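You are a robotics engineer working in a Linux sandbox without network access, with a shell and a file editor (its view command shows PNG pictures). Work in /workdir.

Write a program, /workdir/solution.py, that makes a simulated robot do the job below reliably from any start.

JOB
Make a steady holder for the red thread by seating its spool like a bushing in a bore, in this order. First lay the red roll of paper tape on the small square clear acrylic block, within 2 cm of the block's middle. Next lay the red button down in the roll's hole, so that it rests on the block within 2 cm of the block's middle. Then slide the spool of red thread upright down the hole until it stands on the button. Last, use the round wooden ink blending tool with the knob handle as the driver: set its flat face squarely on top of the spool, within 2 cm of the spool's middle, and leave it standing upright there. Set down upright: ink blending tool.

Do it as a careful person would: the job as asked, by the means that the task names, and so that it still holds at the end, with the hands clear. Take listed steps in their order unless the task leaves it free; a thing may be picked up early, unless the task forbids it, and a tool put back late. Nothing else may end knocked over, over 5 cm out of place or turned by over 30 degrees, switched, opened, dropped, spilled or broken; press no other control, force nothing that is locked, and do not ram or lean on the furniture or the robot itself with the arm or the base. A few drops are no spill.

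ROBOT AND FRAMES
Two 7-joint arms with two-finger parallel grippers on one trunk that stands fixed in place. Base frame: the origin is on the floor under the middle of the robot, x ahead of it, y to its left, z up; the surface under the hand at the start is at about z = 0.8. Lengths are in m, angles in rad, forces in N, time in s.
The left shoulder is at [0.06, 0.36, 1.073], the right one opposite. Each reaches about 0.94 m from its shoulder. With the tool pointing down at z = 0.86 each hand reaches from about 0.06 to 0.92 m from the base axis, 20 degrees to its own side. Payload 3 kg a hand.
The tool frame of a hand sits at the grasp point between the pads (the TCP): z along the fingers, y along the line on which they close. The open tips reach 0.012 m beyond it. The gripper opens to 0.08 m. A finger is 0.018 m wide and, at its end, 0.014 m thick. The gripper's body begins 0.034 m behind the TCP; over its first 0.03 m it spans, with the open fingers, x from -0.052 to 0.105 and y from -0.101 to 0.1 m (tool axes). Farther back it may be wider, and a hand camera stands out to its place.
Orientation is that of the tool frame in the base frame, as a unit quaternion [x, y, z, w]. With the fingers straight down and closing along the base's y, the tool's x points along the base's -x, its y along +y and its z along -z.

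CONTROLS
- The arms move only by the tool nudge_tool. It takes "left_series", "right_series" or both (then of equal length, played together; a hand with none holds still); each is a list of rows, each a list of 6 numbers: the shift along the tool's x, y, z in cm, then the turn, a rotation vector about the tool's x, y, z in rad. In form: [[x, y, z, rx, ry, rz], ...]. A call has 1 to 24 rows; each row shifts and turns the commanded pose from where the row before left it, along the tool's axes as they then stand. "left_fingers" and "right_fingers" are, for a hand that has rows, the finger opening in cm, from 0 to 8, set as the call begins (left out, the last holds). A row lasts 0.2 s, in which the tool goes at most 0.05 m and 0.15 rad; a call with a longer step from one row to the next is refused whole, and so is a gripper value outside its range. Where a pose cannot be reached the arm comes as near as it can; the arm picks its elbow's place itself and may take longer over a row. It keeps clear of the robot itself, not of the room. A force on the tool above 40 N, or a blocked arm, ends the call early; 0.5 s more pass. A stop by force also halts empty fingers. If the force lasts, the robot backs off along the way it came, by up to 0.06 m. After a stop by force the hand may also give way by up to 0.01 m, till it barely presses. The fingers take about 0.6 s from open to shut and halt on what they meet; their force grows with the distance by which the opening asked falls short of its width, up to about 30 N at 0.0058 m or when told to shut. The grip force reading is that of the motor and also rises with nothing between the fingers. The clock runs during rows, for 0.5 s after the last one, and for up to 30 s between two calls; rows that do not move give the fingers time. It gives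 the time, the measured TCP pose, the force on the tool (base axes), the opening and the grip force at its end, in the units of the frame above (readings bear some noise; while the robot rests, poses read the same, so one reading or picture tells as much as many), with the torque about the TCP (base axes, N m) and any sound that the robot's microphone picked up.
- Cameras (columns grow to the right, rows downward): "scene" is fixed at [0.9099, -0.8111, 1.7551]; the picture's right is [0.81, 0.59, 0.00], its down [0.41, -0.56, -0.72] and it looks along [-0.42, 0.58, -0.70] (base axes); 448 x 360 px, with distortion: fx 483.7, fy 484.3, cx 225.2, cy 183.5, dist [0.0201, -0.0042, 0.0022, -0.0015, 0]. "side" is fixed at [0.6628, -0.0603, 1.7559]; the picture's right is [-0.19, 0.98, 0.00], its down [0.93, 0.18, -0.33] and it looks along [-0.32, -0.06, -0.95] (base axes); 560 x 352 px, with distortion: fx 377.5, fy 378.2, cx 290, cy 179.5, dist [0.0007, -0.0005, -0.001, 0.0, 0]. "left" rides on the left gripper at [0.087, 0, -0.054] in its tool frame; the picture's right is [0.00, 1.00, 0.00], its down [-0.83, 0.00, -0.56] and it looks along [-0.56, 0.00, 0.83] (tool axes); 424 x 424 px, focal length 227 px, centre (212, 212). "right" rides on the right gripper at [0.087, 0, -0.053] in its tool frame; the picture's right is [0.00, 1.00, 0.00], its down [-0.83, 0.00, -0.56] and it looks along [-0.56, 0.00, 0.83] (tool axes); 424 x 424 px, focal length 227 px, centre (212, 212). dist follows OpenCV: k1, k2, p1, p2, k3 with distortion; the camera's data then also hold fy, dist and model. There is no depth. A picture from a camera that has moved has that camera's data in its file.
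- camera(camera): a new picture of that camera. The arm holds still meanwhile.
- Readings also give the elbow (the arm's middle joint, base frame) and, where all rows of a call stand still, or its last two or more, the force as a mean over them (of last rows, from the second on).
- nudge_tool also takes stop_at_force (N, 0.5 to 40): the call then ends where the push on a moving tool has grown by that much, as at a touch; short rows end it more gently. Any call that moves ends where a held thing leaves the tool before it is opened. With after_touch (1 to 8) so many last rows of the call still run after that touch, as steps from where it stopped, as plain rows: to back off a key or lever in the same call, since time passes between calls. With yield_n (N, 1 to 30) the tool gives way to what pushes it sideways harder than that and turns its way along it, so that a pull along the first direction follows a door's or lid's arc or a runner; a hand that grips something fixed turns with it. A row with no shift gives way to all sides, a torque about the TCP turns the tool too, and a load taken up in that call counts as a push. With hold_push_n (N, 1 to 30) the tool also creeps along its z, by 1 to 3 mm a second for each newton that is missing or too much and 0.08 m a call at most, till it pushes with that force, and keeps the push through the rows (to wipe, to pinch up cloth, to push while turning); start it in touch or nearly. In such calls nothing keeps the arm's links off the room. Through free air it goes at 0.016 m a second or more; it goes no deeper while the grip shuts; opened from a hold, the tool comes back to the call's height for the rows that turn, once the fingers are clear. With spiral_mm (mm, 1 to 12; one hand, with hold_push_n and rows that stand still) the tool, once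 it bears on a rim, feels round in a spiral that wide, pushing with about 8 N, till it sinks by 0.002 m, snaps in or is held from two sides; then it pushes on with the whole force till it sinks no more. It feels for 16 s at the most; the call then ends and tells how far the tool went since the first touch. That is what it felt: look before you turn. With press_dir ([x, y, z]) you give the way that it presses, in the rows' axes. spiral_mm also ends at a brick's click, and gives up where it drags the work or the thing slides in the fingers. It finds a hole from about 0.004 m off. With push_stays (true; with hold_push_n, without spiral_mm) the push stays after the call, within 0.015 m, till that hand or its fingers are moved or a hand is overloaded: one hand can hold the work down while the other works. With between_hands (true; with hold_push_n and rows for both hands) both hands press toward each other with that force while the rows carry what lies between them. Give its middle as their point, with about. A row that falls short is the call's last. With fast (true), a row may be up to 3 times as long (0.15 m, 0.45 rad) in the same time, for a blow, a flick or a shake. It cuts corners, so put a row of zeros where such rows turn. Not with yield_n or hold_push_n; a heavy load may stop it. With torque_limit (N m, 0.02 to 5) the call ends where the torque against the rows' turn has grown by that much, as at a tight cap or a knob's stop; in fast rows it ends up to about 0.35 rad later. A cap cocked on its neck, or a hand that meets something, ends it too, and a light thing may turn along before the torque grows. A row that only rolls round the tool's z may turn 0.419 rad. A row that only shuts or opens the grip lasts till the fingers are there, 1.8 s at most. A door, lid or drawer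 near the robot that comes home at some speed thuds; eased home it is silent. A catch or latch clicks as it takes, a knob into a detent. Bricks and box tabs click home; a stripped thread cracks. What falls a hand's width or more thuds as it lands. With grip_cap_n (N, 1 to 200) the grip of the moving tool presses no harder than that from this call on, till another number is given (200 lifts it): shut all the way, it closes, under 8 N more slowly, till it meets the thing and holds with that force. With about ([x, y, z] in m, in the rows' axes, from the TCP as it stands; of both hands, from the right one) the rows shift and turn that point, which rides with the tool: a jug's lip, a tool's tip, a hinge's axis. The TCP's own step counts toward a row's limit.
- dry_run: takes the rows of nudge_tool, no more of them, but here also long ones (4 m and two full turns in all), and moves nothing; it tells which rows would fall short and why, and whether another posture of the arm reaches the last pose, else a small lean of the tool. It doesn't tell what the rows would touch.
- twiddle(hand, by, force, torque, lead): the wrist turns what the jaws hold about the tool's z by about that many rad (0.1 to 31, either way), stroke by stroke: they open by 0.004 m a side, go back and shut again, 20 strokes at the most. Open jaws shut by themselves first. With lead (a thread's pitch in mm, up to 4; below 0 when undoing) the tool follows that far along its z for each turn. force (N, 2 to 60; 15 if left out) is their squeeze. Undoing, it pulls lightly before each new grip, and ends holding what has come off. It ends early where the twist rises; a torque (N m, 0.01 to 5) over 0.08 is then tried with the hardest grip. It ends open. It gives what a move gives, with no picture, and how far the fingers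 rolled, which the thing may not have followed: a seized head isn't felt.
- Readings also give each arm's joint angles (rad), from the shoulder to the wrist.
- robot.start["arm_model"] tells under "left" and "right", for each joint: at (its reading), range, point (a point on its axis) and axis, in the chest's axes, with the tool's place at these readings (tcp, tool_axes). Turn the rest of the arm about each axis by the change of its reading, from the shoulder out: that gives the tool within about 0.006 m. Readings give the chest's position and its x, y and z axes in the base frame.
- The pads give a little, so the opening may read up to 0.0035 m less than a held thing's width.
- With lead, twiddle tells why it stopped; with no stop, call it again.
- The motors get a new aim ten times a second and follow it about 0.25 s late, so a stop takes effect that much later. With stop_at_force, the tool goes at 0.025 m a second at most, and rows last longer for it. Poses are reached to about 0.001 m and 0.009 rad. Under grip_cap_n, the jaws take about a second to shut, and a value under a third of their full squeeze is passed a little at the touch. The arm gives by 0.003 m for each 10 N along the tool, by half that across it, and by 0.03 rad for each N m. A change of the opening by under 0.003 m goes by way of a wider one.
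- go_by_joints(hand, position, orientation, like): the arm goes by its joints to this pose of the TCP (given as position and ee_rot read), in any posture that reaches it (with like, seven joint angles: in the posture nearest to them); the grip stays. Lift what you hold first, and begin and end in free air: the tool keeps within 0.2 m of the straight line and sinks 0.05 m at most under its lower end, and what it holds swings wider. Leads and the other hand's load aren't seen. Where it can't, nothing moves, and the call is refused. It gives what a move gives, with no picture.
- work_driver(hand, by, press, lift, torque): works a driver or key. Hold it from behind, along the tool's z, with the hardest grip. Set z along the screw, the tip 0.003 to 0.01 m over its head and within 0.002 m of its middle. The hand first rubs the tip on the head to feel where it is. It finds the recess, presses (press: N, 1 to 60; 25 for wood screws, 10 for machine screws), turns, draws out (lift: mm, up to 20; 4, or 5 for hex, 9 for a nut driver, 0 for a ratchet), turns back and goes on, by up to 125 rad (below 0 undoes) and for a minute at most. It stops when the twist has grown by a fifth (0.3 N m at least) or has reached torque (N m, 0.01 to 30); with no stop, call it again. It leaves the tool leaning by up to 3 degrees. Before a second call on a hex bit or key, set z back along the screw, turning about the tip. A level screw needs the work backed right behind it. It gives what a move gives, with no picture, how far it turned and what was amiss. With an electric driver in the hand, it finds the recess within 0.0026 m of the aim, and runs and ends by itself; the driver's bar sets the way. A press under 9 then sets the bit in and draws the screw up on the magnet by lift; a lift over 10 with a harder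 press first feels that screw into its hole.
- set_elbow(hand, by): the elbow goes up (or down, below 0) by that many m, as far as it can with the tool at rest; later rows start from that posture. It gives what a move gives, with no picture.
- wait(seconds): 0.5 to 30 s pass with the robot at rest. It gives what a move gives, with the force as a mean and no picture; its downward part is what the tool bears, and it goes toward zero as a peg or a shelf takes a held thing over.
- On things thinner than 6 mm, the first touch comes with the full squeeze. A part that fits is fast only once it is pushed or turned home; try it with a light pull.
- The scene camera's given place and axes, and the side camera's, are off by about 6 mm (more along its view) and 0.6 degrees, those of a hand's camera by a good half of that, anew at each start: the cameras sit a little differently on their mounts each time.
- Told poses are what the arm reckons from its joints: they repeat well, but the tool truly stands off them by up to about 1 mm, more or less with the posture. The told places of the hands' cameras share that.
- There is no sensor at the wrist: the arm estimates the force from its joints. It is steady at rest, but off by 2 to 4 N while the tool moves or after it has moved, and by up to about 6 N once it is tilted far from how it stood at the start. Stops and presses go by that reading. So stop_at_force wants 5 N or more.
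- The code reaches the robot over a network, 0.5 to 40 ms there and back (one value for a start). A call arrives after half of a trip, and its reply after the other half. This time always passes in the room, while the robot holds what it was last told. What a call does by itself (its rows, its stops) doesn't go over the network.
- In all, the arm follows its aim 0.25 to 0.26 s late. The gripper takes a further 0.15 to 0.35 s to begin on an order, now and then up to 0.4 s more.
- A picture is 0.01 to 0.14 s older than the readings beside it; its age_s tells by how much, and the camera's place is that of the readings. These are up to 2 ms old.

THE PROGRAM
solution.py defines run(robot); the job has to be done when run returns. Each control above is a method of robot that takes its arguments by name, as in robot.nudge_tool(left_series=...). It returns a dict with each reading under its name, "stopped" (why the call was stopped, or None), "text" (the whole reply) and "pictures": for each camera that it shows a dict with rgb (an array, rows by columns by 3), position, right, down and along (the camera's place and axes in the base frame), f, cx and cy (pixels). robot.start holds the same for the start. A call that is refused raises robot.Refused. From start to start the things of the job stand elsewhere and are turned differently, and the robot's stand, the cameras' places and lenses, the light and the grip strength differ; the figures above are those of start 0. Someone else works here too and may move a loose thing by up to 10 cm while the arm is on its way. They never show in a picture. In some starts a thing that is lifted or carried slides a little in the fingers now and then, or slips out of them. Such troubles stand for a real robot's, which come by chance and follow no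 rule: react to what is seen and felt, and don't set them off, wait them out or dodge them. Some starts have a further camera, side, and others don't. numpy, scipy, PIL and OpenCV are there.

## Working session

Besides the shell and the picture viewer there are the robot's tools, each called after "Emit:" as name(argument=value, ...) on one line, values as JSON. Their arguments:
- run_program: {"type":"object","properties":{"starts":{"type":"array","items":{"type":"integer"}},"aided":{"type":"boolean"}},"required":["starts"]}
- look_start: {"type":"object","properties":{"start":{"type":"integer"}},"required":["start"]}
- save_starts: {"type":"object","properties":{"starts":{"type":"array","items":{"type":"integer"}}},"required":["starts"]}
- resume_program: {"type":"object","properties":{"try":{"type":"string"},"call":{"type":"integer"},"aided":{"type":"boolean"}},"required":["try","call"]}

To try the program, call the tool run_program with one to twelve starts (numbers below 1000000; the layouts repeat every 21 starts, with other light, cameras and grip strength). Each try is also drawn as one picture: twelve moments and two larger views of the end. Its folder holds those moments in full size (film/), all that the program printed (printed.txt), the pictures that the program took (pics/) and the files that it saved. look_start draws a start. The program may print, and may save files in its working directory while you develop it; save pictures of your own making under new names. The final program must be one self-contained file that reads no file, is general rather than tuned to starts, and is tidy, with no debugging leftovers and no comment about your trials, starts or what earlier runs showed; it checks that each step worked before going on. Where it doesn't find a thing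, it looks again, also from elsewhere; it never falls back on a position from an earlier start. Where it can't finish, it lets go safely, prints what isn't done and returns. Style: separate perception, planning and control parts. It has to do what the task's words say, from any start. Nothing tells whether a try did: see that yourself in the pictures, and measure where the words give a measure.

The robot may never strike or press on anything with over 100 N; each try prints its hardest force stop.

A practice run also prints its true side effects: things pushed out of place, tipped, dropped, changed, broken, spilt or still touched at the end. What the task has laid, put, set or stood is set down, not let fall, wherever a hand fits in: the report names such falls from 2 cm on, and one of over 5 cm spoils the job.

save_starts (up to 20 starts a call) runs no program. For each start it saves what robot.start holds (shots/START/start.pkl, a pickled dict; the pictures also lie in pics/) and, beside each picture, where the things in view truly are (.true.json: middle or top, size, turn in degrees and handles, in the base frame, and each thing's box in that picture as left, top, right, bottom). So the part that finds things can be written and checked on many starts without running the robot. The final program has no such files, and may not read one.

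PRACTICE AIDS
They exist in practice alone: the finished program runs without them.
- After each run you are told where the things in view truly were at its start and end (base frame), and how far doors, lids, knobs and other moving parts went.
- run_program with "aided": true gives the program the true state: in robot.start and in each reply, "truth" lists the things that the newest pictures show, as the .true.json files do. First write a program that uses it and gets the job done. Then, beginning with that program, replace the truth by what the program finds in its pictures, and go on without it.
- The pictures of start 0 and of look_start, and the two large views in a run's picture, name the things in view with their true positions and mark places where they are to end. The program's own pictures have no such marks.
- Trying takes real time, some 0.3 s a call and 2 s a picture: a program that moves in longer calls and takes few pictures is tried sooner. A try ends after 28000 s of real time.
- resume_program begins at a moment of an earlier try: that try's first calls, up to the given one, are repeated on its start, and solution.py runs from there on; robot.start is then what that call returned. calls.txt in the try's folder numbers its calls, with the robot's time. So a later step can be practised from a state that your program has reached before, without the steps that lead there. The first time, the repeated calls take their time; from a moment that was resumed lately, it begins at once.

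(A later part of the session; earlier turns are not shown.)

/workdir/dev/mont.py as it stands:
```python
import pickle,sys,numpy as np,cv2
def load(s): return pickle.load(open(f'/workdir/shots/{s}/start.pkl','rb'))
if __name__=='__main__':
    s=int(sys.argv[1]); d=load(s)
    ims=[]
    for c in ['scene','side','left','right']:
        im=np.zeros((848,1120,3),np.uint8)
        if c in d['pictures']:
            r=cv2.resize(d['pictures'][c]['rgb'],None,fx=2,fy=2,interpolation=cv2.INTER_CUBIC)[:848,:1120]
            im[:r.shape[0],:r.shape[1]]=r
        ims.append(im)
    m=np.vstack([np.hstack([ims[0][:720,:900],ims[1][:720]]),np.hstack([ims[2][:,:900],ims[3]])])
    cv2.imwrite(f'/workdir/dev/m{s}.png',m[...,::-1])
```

View /workdir/dev/m0.png

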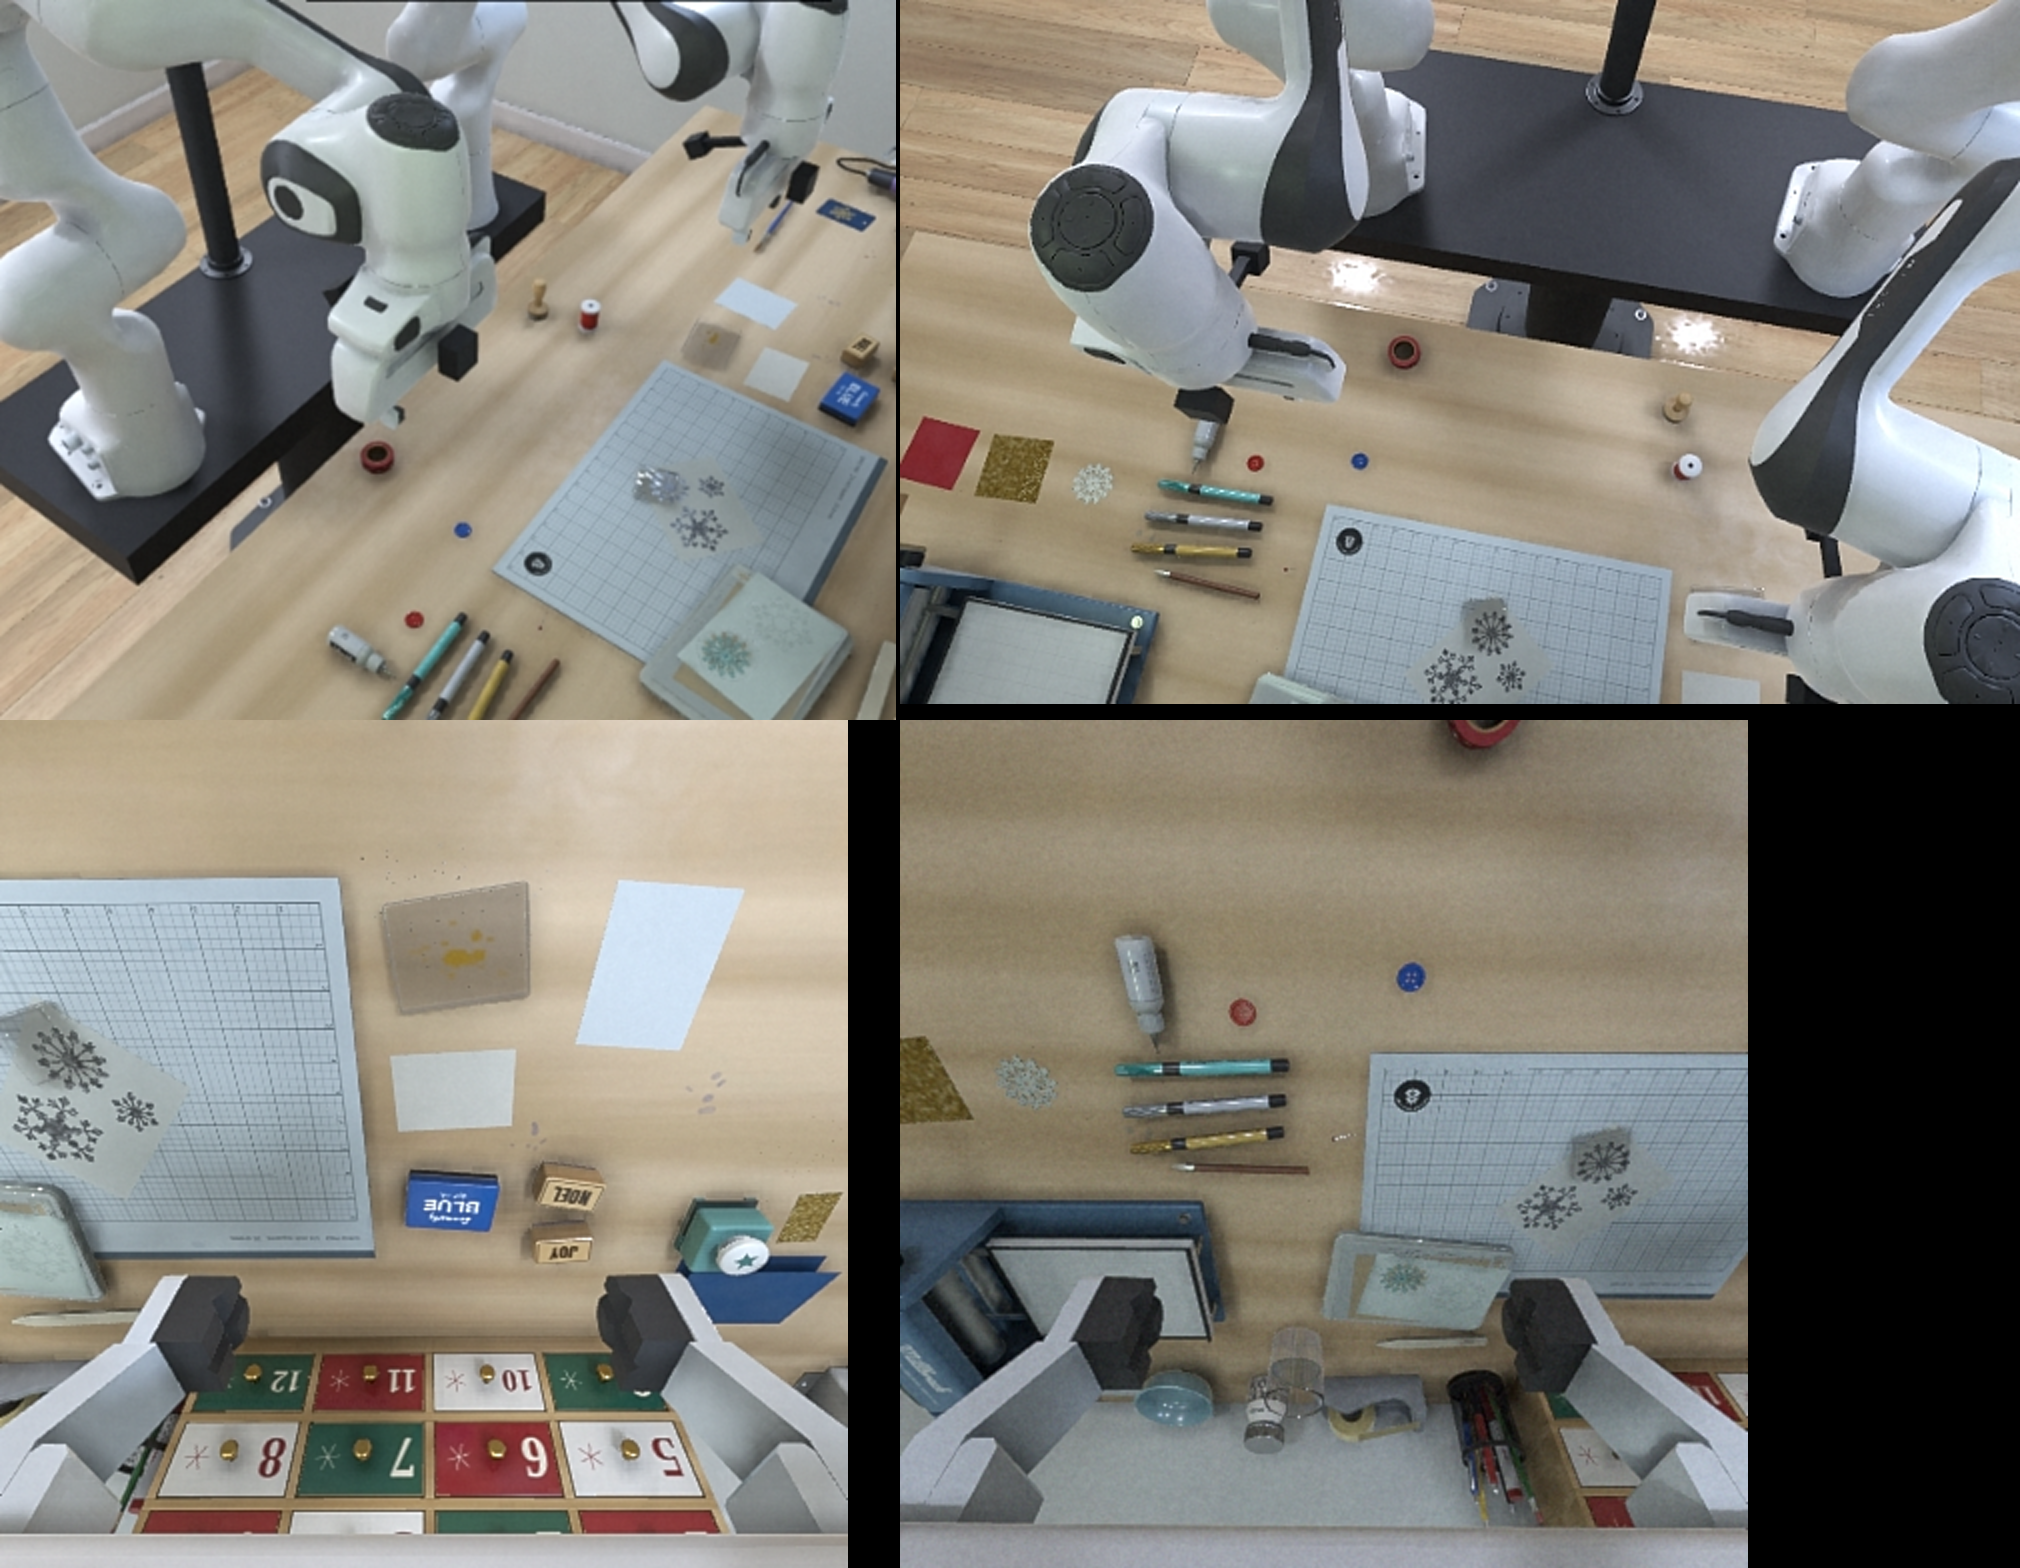

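```bash
cd /workdir; cat > dev/sheet.py <<'E'
import sys,numpy as np,cv2
from mont import load
cam=sys.argv[1]; ss=[int(a) for a in sys.argv[3:]]
ims=[]
for s in ss:
    d=load(s); im=np.zeros((424,560,3),np.uint8)
    if cam in d['pictures']:
        r=d['pictures'][cam]['rgb'][:424,:560]; im[:r.shape[0],:r.shape[1]]=r
    im=im[:(424 if cam in('left','right') else 365),:(560 if cam=='side' else 450)].copy()
    cv2.putText(im,str(s),(5,20),0,0.7,(255,255,0),2); ims.append(im)
n=4
while len(ims)%n: ims.append(ims[0]*0)
m=np.vstack([np.hstack(ims[i:i+n]) for i in range(0,len(ims),n)])
cv2.imwrite(sys.argv[2],m[...,::-1])
E
cd dev; python3 sheet.py scene sc.png 1 2 3 4 5 6 7 8 9 10 11 12 13 14 15 16; python3 sheet.py side sd.png 1 2 3 4 5 6 7 8 9 10 11 12 13 14 15 16; python3 - <<'E'
from mont import load
for s in range(40):
    d=load(s)
    print(s,[(c,p['rgb'].shape[:2],p['position'].round(2).tolist(),p['f']) for c,p in d['pictures'].items()])
E
```

```text
0 [('scene', (360, 448), [0.91, -0.81, 1.76], 483.7), ('right', (424, 424), [0.42, -0.31, 1.15], 227.1), ('left', (424, 424), [0.54, 0.2, 1.1], 227.1), ('side', (352, 560), [0.66, -0.06, 1.76], 377.5)]
1 [('scene', (360, 448), [0.93, 0.32, 1.53], 483.7), ('right', (424, 424), [0.45, -0.2, 1.12], 227.1), ('left', (424, 424), [0.44, 0.24, 1.18], 227.1), ('side', (352, 560), [0.71, -0.36, 2.04], 481.8)]
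2 [('scene', (360, 448), [0.56, 0.6, 1.41], 483.7), ('right', (424, 424), [0.43, -0.31, 1.17], 227.1), ('left', (424, 424), [0.52, 0.2, 1.2], 227.1), ('side', (352, 560), [0.27, 0.06, 1.74], 414.6)]
3 [('scene', (360, 448), [0.78, 0.7, 1.48], 419.8), ('right', (424, 424), [0.58, -0.13, 1.18], 227.1), ('left', (424, 424), [0.43, 0.34, 1.2], 227.1), ('side', (352, 560), [0.58, 0.24, 1.81], 312.2)]
4 [('scene', (360, 448), [0.93, 0.33, 1.6], 440.5), ('right', (424, 424), [0.41, -0.15, 1.12], 227.1), ('left', (424, 424), [0.41, 0.28, 1.13], 227.1), ('side', (352, 560), [0.54, -0.25, 1.78], 403.7)]
5 [('scene', (360, 448), [0.18, 0.71, 1.46], 388.7), ('right', (424, 424), [0.47, -0.2, 1.2], 227.1), ('left', (424, 424), [0.51, 0.28, 1.16], 227.1), ('side', (352, 560), [0.11, 0.08, 1.74], 481.8)]
6 [('scene', (360, 448), [0.21, -0.73, 1.46], 483.7), ('right', (424, 424), [0.59, -0.14, 1.11], 227.1), ('left', (424, 424), [0.33, 0.31, 1.17], 227.1), ('side', (352, 560), [0.43, 0.09, 1.86], 425.5)]
7 [('scene', (360, 448), [1.15, -0.04, 1.62], 409.2), ('right', (424, 424), [0.55, -0.19, 1.17], 227.1), ('left', (424, 424), [0.38, 0.31, 1.12], 227.1), ('side', (352, 560), [0.69, 0.34, 1.76], 442.4)]
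8 [('scene', (360, 448), [0.17, -0.64, 1.48], 443.6), ('right', (424, 424), [0.37, -0.27, 1.18], 227.1), ('left', (424, 424), [0.55, 0.15, 1.16], 227.1), ('side', (352, 560), [0.36, 0.11, 1.74], 433.0)]
9 [('scene', (360, 448), [0.78, -0.34, 1.61], 378.3), ('right', (424, 424), [0.34, -0.31, 1.2], 227.1), ('left', (424, 424), [0.4, 0.18, 1.11], 227.1), ('side', (352, 560), [0.17, -0.04, 1.73], 363.8)]
10 [('scene', (360, 448), [0.24, -0.61, 1.37], 433.0), ('right', (424, 424), [0.43, -0.14, 1.15], 227.1), ('left', (424, 424), [0.42, 0.32, 1.18], 227.1), ('side', (352, 560), [0.1, 0.01, 1.75], 355.6)]
11 [('scene', (360, 448), [0.97, 0.18, 1.58], 380.1), ('right', (424, 424), [0.56, -0.21, 1.12], 227.1), ('left', (424, 424), [0.4, 0.36, 1.19], 227.1), ('side', (352, 560), [0.23, -0.1, 1.74], 308.4)]
12 [('scene', (360, 448), [0.02, 0.63, 1.4], 467.4), ('right', (424, 424), [0.49, -0.27, 1.1], 227.1), ('left', (424, 424), [0.4, 0.24, 1.2], 227.1), ('side', (352, 560), [0.09, -0.09, 1.74], 360.1)]
13 [('scene', (360, 448), [0.91, 0.53, 1.55], 436.2), ('right', (424, 424), [0.43, -0.11, 1.13], 227.1), ('left', (424, 424), [0.35, 0.27, 1.18], 227.1), ('side', (352, 560), [0.55, 0.08, 2.21], 481.8)]
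14 [('scene', (360, 448), [0.06, -0.67, 1.41], 462.5), ('right', (424, 424), [0.38, -0.32, 1.18], 227.1), ('left', (424, 424), [0.52, 0.13, 1.1], 227.1), ('side', (352, 560), [0.27, 0.09, 1.71], 402.3)]
15 [('scene', (360, 448), [0.07, -0.71, 1.45], 458.7), ('right', (424, 424), [0.39, -0.25, 1.16], 227.1), ('left', (424, 424), [0.52, 0.11, 1.18], 227.1), ('side', (352, 560), [0.29, -0.11, 1.78], 339.9)]
16 [('scene', (360, 448), [0.93, 0.66, 1.47], 414.6), ('right', (424, 424), [0.46, -0.12, 1.13], 227.1), ('left', (424, 424), [0.36, 0.29, 1.17], 227.1), ('side', (352, 560), [0.81, 0.03, 1.79], 481.8)]
17 [('scene', (360, 448), [0.2, -0.65, 1.39], 482.1), ('right', (424, 424), [0.46, -0.17, 1.19], 227.1), ('left', (424, 424), [0.4, 0.25, 1.15], 227.1), ('side', (352, 560), [0.05, 0.16, 1.71], 373.7)]
18 [('scene', (360, 448), [1.0, 0.12, 1.52], 437.7), ('right', (424, 424), [0.48, -0.22, 1.15], 227.1), ('left', (424, 424), [0.41, 0.21, 1.1], 227.1), ('side', (352, 560), [0.1, -0.14, 1.73], 374.2)]
19 [('scene', (360, 448), [0.62, 0.31, 1.56], 443.9), ('right', (424, 424), [0.46, -0.4, 1.19], 227.1), ('left', (424, 424), [0.25, 0.05, 1.2], 227.1), ('side', (352, 560), [0.21, -0.11, 1.72], 376.5)]
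20 [('scene', (360, 448), [0.81, -0.45, 1.58], 414.9), ('right', (424, 424), [0.4, -0.19, 1.19], 227.1), ('left', (424, 424), [0.42, 0.26, 1.11], 227.1), ('side', (352, 560), [0.19, 0.03, 1.81], 470.1)]
21 [('scene', (360, 448), [0.99, 0.19, 1.49], 404.2), ('right', (424, 424), [0.47, -0.27, 1.18], 227.1), ('left', (424, 424), [0.45, 0.24, 1.18], 227.1), ('side', (352, 560), [0.24, 0.03, 1.78], 383.8)]
22 [('scene', (360, 448), [0.86, -0.51, 1.5], 418.8), ('right', (424, 424), [0.46, -0.23, 1.1], 227.1), ('left', (424, 424), [0.52, 0.31, 1.14], 227.1), ('side', (352, 560), [0.21, 0.08, 1.73], 429.6)]
23 [('scene', (360, 448), [0.95, 0.36, 1.48], 483.7), ('right', (424, 424), [0.46, -0.27, 1.13], 227.1), ('left', (424, 424), [0.53, 0.26, 1.19], 227.1), ('side', (352, 560), [0.3, 0.16, 1.74], 481.8)]
24 [('scene', (360, 448), [0.15, 0.74, 1.38], 433.6), ('right', (424, 424), [0.55, -0.25, 1.18], 227.1), ('left', (424, 424), [0.46, 0.24, 1.2], 227.1), ('side', (352, 560), [0.59, 0.04, 2.16], 481.8)]
25 [('scene', (360, 448), [0.33, -0.7, 1.41], 416.7), ('right', (424, 424), [0.56, -0.22, 1.12], 227.1), ('left', (424, 424), [0.52, 0.33, 1.12], 227.1), ('side', (352, 560), [0.71, 0.12, 1.79], 395.4)]
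26 [('scene', (360, 448), [0.8, 0.55, 1.55], 430.8), ('right', (424, 424), [0.56, -0.21, 1.15], 227.1), ('left', (424, 424), [0.46, 0.33, 1.2], 227.1), ('side', (352, 560), [0.4, 0.01, 1.8], 464.9)]
27 [('scene', (360, 448), [0.19, -0.68, 1.5], 399.4), ('right', (424, 424), [0.47, -0.18, 1.19], 227.1), ('left', (424, 424), [0.45, 0.3, 1.14], 227.1), ('side', (352, 560), [0.28, 0.09, 1.85], 380.4)]
28 [('scene', (360, 448), [1.05, -0.2, 1.64], 419.9), ('right', (424, 424), [0.48, -0.17, 1.1], 227.1), ('left', (424, 424), [0.4, 0.22, 1.16], 227.1), ('side', (352, 560), [0.65, 0.27, 1.75], 481.8)]
29 [('scene', (360, 448), [0.13, 0.6, 1.41], 473.3), ('right', (424, 424), [0.43, -0.22, 1.16], 227.1), ('left', (424, 424), [0.54, 0.26, 1.16], 227.1), ('side', (352, 560), [0.51, 0.14, 1.77], 470.0)]
30 [('scene', (360, 448), [0.87, -0.09, 1.63], 403.5), ('right', (424, 424), [0.48, -0.28, 1.17], 227.1), ('left', (424, 424), [0.5, 0.18, 1.18], 227.1), ('side', (352, 560), [0.29, -0.17, 2.13], 481.8)]
31 [('scene', (360, 448), [0.87, -0.0, 1.61], 402.5), ('right', (424, 424), [0.5, -0.16, 1.11], 227.1), ('left', (424, 424), [0.46, 0.37, 1.11], 227.1), ('side', (352, 560), [0.15, 0.01, 1.77], 327.8)]
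32 [('scene', (360, 448), [0.93, -0.39, 1.46], 411.0), ('right', (424, 424), [0.47, -0.09, 1.17], 227.1), ('left', (424, 424), [0.36, 0.3, 1.16], 227.1), ('side', (352, 560), [0.48, -0.3, 2.08], 481.8)]
33 [('scene', (360, 448), [0.19, -0.65, 1.41], 443.2), ('right', (424, 424), [0.42, -0.22, 1.13], 227.1), ('left', (424, 424), [0.44, 0.29, 1.11], 227.1), ('side', (352, 560), [0.09, -0.02, 1.75], 392.6)]
34 [('scene', (360, 448), [0.15, 0.75, 1.45], 470.9), ('right', (424, 424), [0.44, -0.17, 1.14], 227.1), ('left', (424, 424), [0.39, 0.36, 1.19], 227.1), ('side', (352, 560), [0.1, 0.1, 1.8], 383.0)]
35 [('scene', (360, 448), [0.1, 0.53, 1.35], 483.7), ('right', (424, 424), [0.39, -0.24, 1.2], 227.1), ('left', (424, 424), [0.48, 0.16, 1.12], 227.1), ('side', (352, 560), [0.63, -0.03, 1.71], 391.6)]
36 [('scene', (360, 448), [0.53, 0.57, 1.39], 483.7), ('right', (424, 424), [0.41, -0.28, 1.14], 227.1), ('left', (424, 424), [0.58, 0.13, 1.12], 227.1), ('side', (352, 560), [0.54, -0.36, 1.75], 481.8)]
37 [('scene', (360, 448), [1.0, 0.84, 1.79], 483.7), ('right', (424, 424), [0.48, -0.06, 1.17], 227.1), ('left', (424, 424), [0.41, 0.34, 1.13], 227.1), ('side', (352, 560), [0.8, 0.01, 2.16], 481.8)]
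38 [('scene', (360, 448), [0.26, -0.6, 1.49], 443.5), ('right', (424, 424), [0.42, -0.16, 1.11], 227.1), ('left', (424, 424), [0.51, 0.25, 1.13], 227.1), ('side', (352, 560), [0.09, 0.11, 1.74], 384.2)]
39 [('scene', (360, 448), [1.0, -0.05, 1.56], 402.9), ('right', (424, 424), [0.44, -0.29, 1.12], 227.1), ('left', (424, 424), [0.5, 0.19, 1.14], 227.1), ('side', (352, 560), [0.12, 0.1, 1.73], 360.2)]
```

View /workdir/dev/sc.png

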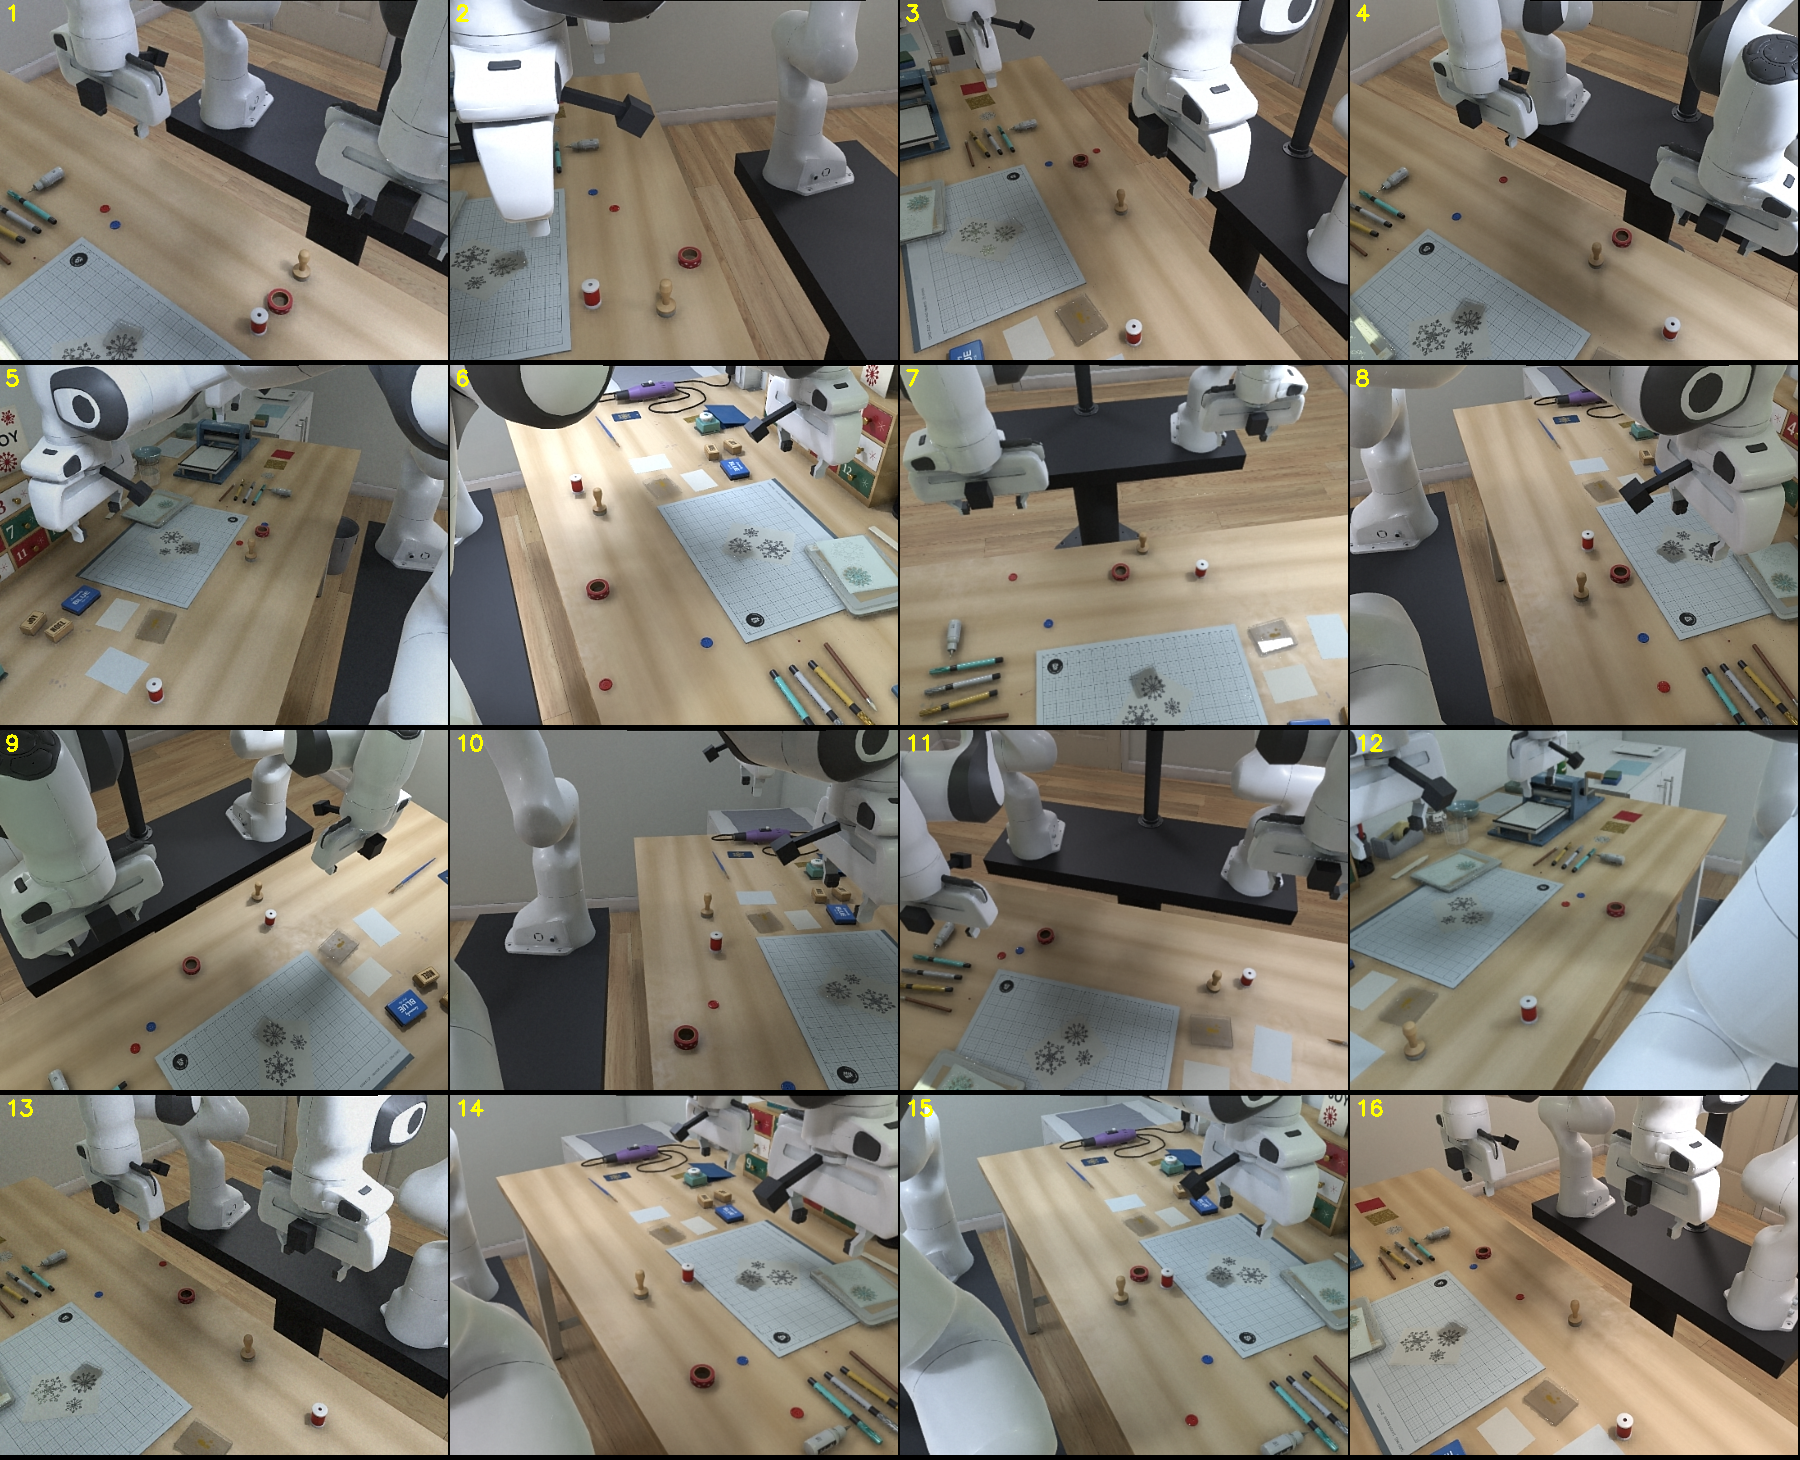

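View /workdir/dev/sd.png

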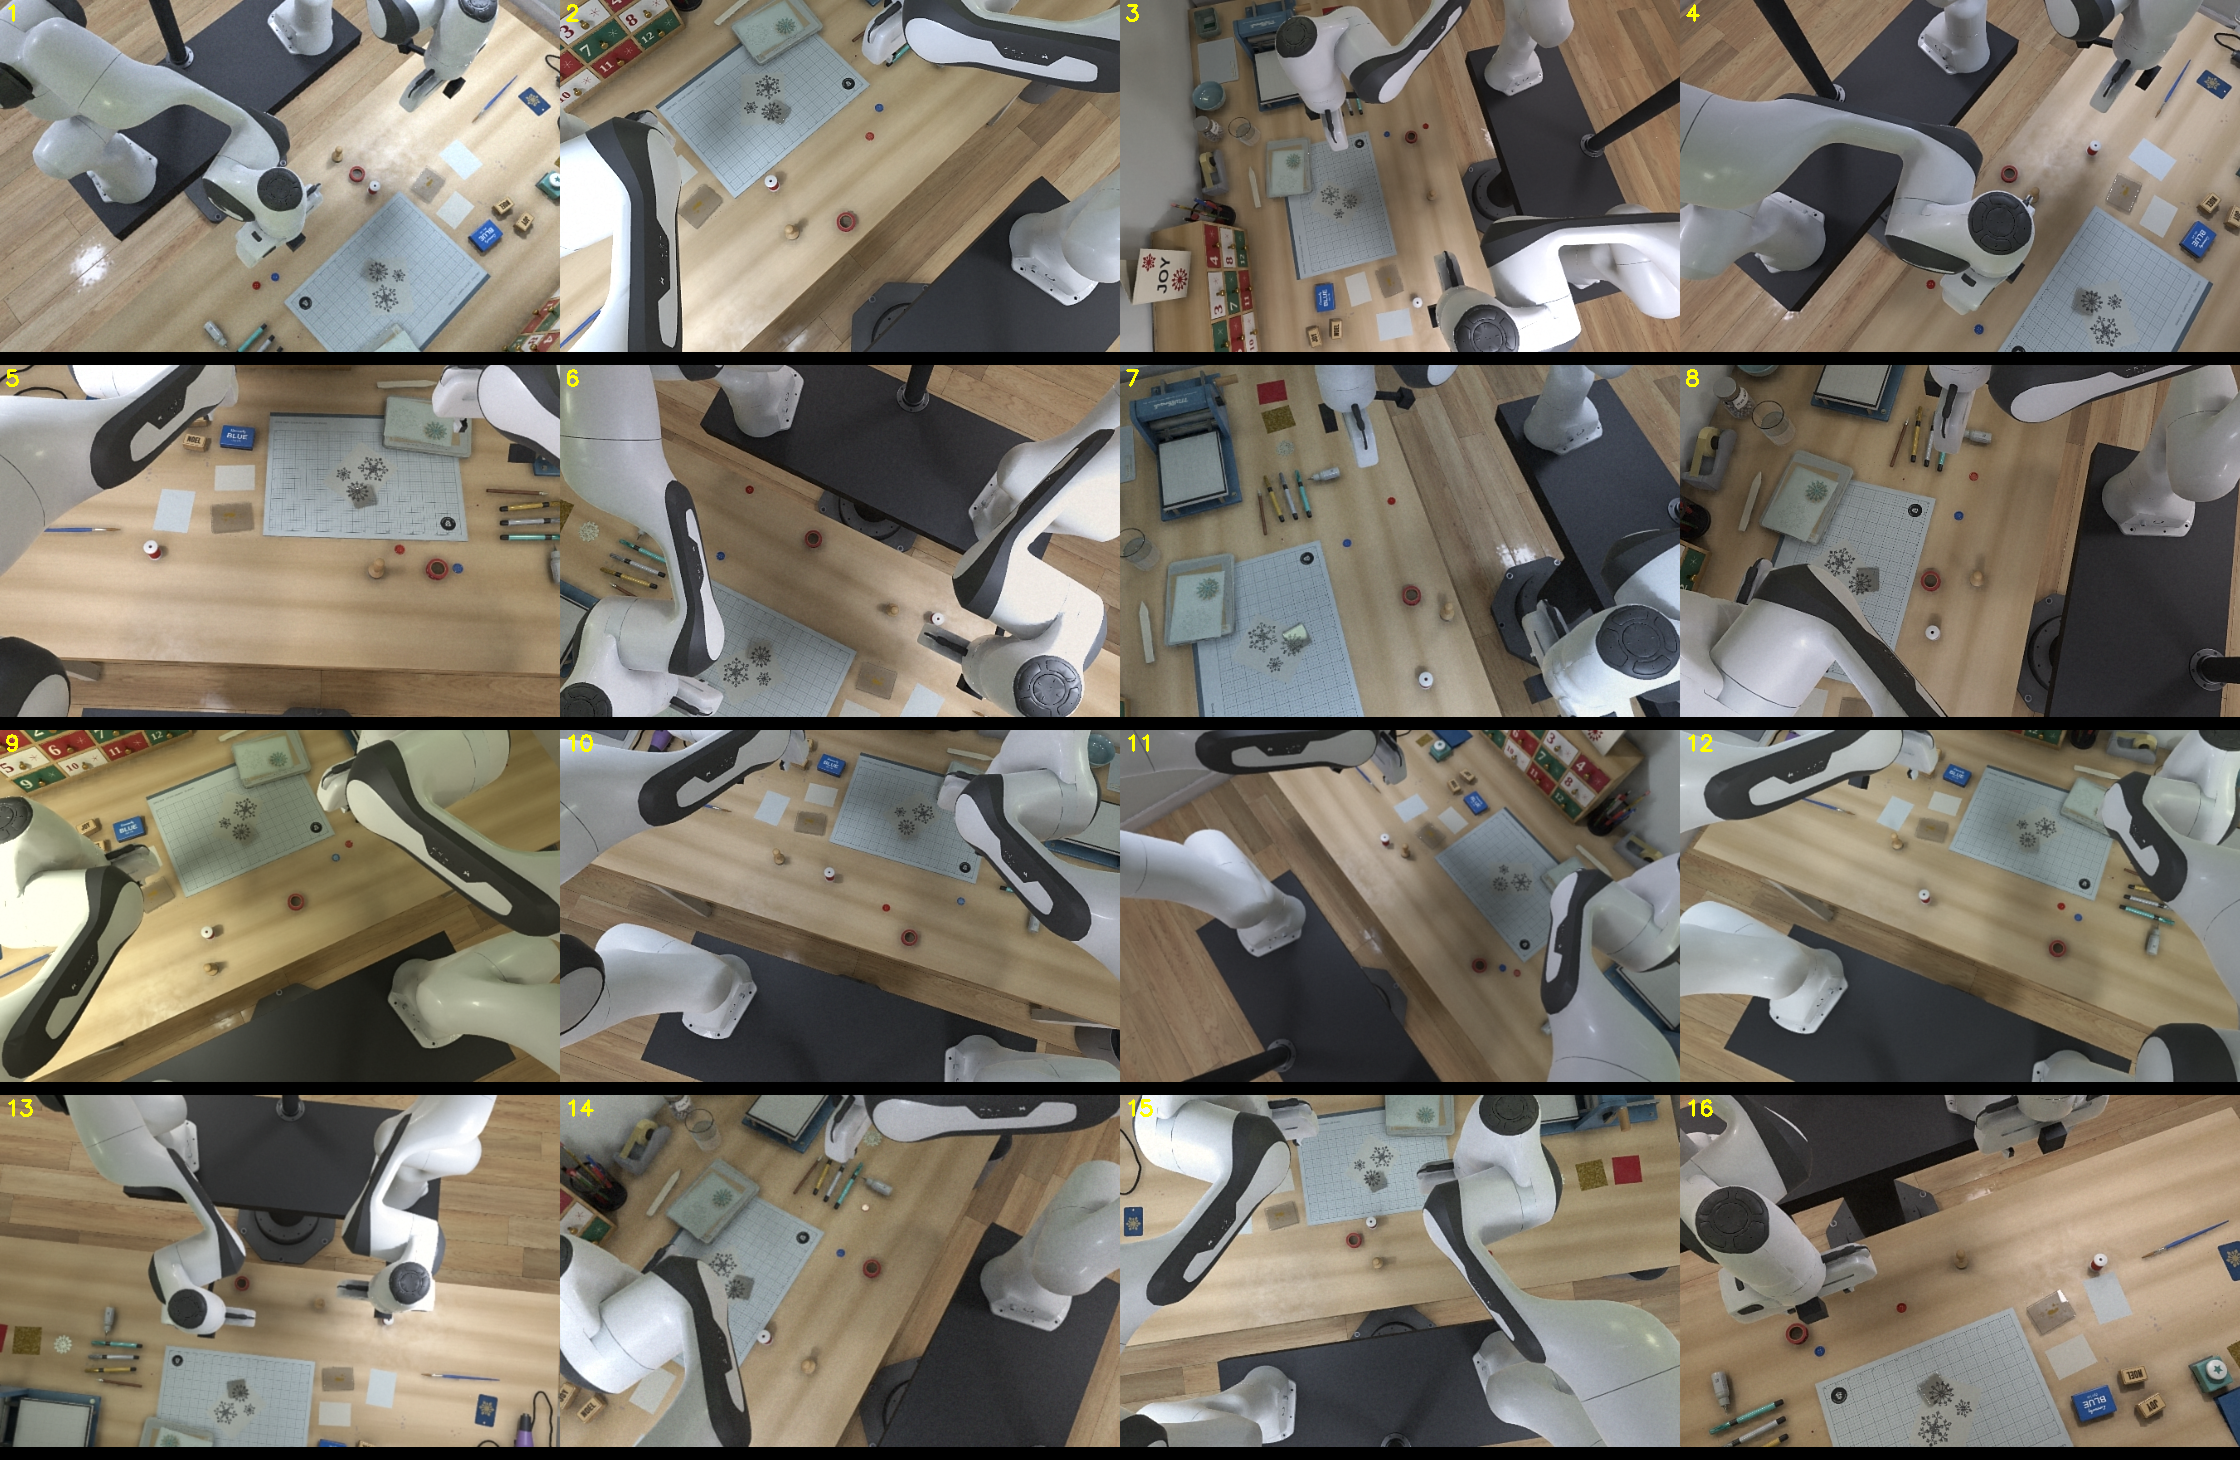

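```bash
cd /workdir; cat > dev/base.py <<'E'
import numpy as np, pickle, json
from scipy.spatial.transform import Rotation as Rot
def down(yaw=0.0, lean=0.0):
    return Rot.from_euler('z', yaw) * Rot.from_quat([0,1,0,0]) * Rot.from_euler('y', lean)
class A:
    def __init__(s, robot, side):
        s.r=robot; s.side=side; s.last=robot.start; s.log=[]
    @property
    def p(s): return np.array(s.last[s.side+'_position'])
    @property
    def R(s): return Rot.from_quat(s.last[s.side+'_ee_rot'])
    def rows(s,p,R,step=0.045,astep=0.14,p0=None,R0=None):
        p0=s.p if p0 is None else p0; R0=s.R if R0 is None else R0
        p=np.array(p,float); rv=(R0.inv()*R).as_rotvec()
        n=int(max(1,np.ceil(np.linalg.norm(p-p0)/step),np.ceil(np.linalg.norm(rv)/astep)))
        out=[]
        for i in range(n):
            Ri=R0*Rot.from_rotvec(rv*i/n)
            out.append(list(map(float,np.r_[Ri.inv().apply((p-p0)/n)*100,rv/n])))
        return out
    def go(s,p,R=None,f=None,step=0.045,say=True,**kw):
        R=s.R if R is None else R
        rows=s.rows(p,R,step)
        for i in range(0,len(rows),24):
            a={s.side+'_series':rows[i:i+24]}
            if f is not None: a[s.side+'_fingers']=f
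            s.last=s.r.nudge_tool(**a,**kw)
        if say: s.say('go',p,R)
        return s.last
    def say(s,tag,p=None,R=None):
        l=s.last
        print(tag,'t',l['time'],'p',s.p,'err',None if p is None else ((s.p-np.array(p))*1000).round(1),None if R is None else (R.inv()*s.R).as_rotvec().round(4),'F',l[s.side+'_contact_force'],'w',l[s.side+'_width'],l[s.side+'_finger_force'],'stop',l['stopped'],'pics',list(l.get('pictures',{})))
    def grip(s,f,n=4,**kw):
        s.last=s.r.nudge_tool(**{s.side+'_series':[[0]*6]*n,s.side+'_fingers':f},**kw); s.say('grip')
    def pic(s,tag,cam=None):
        cam=cam or s.side
        r=s.r.camera(camera=cam); s.last={**s.last,**r}
        s.log.append((tag,cam,r)); return r
    def dump(s,name): pickle.dump(s.log,open(name,'wb'))
def truth(robot,name):
    t=robot.start['truth']; t=t['things'] if isinstance(t,dict) else t
    return [np.array(x['centre']) for x in t if x['name']==name]
E
cat > dev/e1.py <<'E'
def run(robot):
    print(type(robot.start['truth']), str(robot.start['truth'])[:400])
    R=A(robot,'right'); L=A(robot,'left')
    roll=truth(robot,'red paper tape roll')[0]; blk=truth(robot,'small acrylic block')[0]
    btn=truth(robot,'button')[0]; sp=truth(robot,'thread spool')[0]; tl=truth(robot,'ink blending tool')[0]
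    r=R.go([roll[0],roll[1],0.92],down()); print(r['text']); print(r.keys())
    r=R.pic('roll12'); print(r['text']); print(r.keys())
    R.go([roll[0],roll[1],0.85],down()); R.pic('roll5')
    R.go([roll[0],roll[1],0.85],down(1.2)); R.pic('roll5b')
    R.go([roll[0],roll[1],0.90],down())
    R.go([btn[0],btn[1],0.90],down()); R.go([btn[0],btn[1],0.85],down()); R.pic('btn5')
    R.go([btn[0],btn[1],0.95],down())
    R.go([blk[0],blk[1],0.95],down()); R.pic('blk15')
    R.go([blk[0],blk[1],0.87],down()); R.pic('blk7')
    R.grip(0); R.pic('shut'); R.grip(3); R.pic('w3'); R.grip(8)
    print(robot.dry_run(right_series=[[-30,0,0,0,0,0]]))
    R.go([0.5,-0.35,1.05],down())
    L.last=R.last
    L.go([sp[0],sp[1],0.95],down()); L.pic('sp15')
    L.go([sp[0],sp[1],0.92],down(1.57)); L.pic('sp12')
    L.go([tl[0],tl[1],0.92],down(0)); L.pic('tl12')
    L.go([tl[0],tl[1],0.885],down(0)); L.pic('tl8')
    L.pic('scene','scene')
    R.dump('R.pkl'); L.dump('L.pkl')
E
cat dev/base.py dev/e1.py > solution.py
```

```text
(no output)
```

Emit:
run_program(starts=[0], aided=true)

```text
start 0: the program ran to its end; ended at 30 s after 31 calls; force stops 0; side effects: none; picture: runs/003_start0/film.png
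truly, at the start (base frame, m): red paper tape roll middle [0.353, -0.225, 0.807], turned -166.0 degrees; small acrylic block middle [0.662, -0.058, 0.809], turned -75.0 degrees; button middle [0.532, -0.38, 0.802], turned 92.0 degrees; thread spool middle [0.443, 0.155, 0.821], turned 37.0 degrees; ink blending tool middle [0.366, 0.137, 0.832], turned 111.0 degrees; large acrylic block middle [0.605, 0.225, 0.806], turned -82.0 degrees; cream note card middle [0.705, 0.225, 0.8], turned -87.0 degrees; white background card middle [0.62, 0.35, 0.8], turned -94.0 degrees; blue ink pad lid middle [0.805, 0.225, 0.812], turned -95.0 degrees; blue ink pad middle [0.805, 0.225, 0.807], turned -95.0 degrees; button middle [0.505, -0.25, 0.802], turned -90.0 degrees; noel stamp middle [0.785, 0.32, 0.813], turned -100.0 degrees; teal sparkle pen middle [0.577, -0.415, 0.806], turned 92.0 degrees; fine-tip glue bottle middle [0.505, -0.45, 0.812], turned -90.0 degrees; glue nozzle middle [0.545, -0.45, 0.812], turned -90.0 degrees; silver sparkle pen middle [0.614, -0.418, 0.806], turned 95.0 degrees
truly, at the end (base frame, m): red paper tape roll middle [0.353, -0.225, 0.807], turned -166.0 degrees; small acrylic block middle [0.662, -0.058, 0.809], turned -75.0 degrees; button middle [0.532, -0.38, 0.802], turned 92.0 degrees; thread spool middle [0.443, 0.155, 0.821], turned 37.0 degrees; ink blending tool middle [0.366, 0.137, 0.832], turned 111.0 degrees; fine-tip glue bottle middle [0.505, -0.45, 0.812], turned -90.0 degrees; teal sparkle pen middle [0.577, -0.415, 0.806], turned 92.0 degrees; glue nozzle middle [0.545, -0.45, 0.812], turned -90.0 degrees; large acrylic block middle [0.605, 0.225, 0.806], turned -82.0 degrees; button middle [0.505, -0.25, 0.802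], turned -90.0 degrees; silver sparkle pen middle [0.614, -0.418, 0.806], turned 95.0 degrees; teal pen cap middle [0.579, -0.47, 0.806], turned 92.0 degrees; gold sparkle pen middle [0.651, -0.422, 0.806], turned 98.0 degrees; silver pen cap middle [0.619, -0.474, 0.806], turned 95.0 degrees; wax picker middle [0.685, -0.397, 0.804], turned -3.0 degrees; gold pen cap middle [0.658, -0.477, 0.806], turned 98.0 degrees
tilt': 0, 'foot_top_z': [0.8, 0.843]}, {'name': 'ink blending tool', 'centre': [0.366, 0.137, 0.832], 'size': [0.032, 0.032, 0.065], 'yaw': 111.0, 'tilt': 0, 'foot_top_z': [0.8, 0.865]}, {'name': 'medium silver snowflake', 'centre': [0.677, -0.048, 0.804], 'size': [0.05, 0.05, 0.0], 'yaw': -88.0, 'tilt': 0, 'foot_top_z': [0.804, 0.804]}, {'name': 'white card panel', 'centre': [0.718, -0.055, 0.804], 'size': [0.108, 0.14, 0.001], 'yaw': -129.0, 'tilt': 0, 'foot_top_z': [0.803, 0.804]}, {'name': 'grid paper pad', 'centre': [0.724, -0.061, 0.802], 'size': [0.432, 0.318, 0.004], 'yaw': -90.0, 'tilt': 0, 'foot_top_z': [0.8, 0.803]}, {'name': 'small silver snowflake', 'centre': [0.719, -0.017, 0.804], 'size': [0.035, 0.031, 0.0], 'yaw': -67.0, 'tilt': 0, 'foot_top_z': [0.804, 0.804]}, {'name': 'large silver snowflake', 'centre': [0.734, -0.084, 0.804], 'size': [0.07, 0.061, 0.0], 'yaw': -33.0, 'tilt': 0, 'foot_top_z': [0.804, 0.804]}, {'name': 'practice card', 'centre': [0.856, -0.193, 0.816], 'size': [0.152, 0.108, 0.0], 'yaw': -100.0, 'tilt': 0, 'foot_top_z': [0.815, 0.816]}, {'name': 'aqua snowflake', 'centre': [0.831, -0.228, 0.817], 'size': [0.05, 0.05, 0.002], 'yaw': -77.0, 'tilt': 0, 'foot_top_z': [0.816, 0.817]}, {'name': 'large acrylic block', 'centre': [0.605, 0.225, 0.806], 'size': [0.084, 0.064, 0.012], 'yaw': -82.0, 'tilt': 0, 'foot_top_z': [0.8, 0.812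]}, {'name': 'scratched cutting plate', 'centre': [0.85, -0.208, 0.814], 'size': [0.186, 0.136, 0.003], 'yaw': -96.0, 'tilt': 0, 'foot_top_z': [0.812, 0.815]}, {'name': 'frosted base plate', 'centre': [0.852, -0.212, 0.807], 'size': [0.2, 0.15, 0.008], 'yaw': -97.0, 'tilt': 0, 'foot_top_z': [0.803, 0.811]}, {'name': 'yellow plastic shim', 'centre': [0.858, -0.209, 0.812], 'size': [0.15, 0.116, 0.001], 'yaw': -93.0, 'tilt': 0, 'foot_top_z': [0.811, 0.812]}], 'pictures': {}}
go t 22.1 p [ 0.5    -0.3492  1.05  ] err [0.  0.8 0. ] [-0.006 -0.006 -0.002] F [1.0, 3.3, 1.0] w 0.08 0.0 stop None pics []
go t 23.6 p [0.4425 0.155  0.9502] err [-0.5  0.   0.2] [ 0.    -0.004  0.   ] F [0.5, 0.4, -1.8] w 0.08 0.1 stop None pics []
go t 26.5 p [0.4426 0.1552 0.9209] err [-0.4  0.2  0.9] [-0.0042  0.0014 -0.0036] F [-0.9, -0.6, -0.5] w 0.08 0.0 stop None pics []
go t 29.5 p [0.3658 0.1371 0.92  ] err [-0.2  0.1  0. ] [-0.002  0.     0.006] F [0.7, -0.1, -0.2] w 0.08 0.0 stop None pics []
go t 30.3 p [0.3663 0.1364 0.8846] err [ 0.3 -0.6 -0.4] [ 0.002  0.002 -0.004] F [-0.5, 0.1, -0.5] w 0.08 0.1 stop None pics []
```

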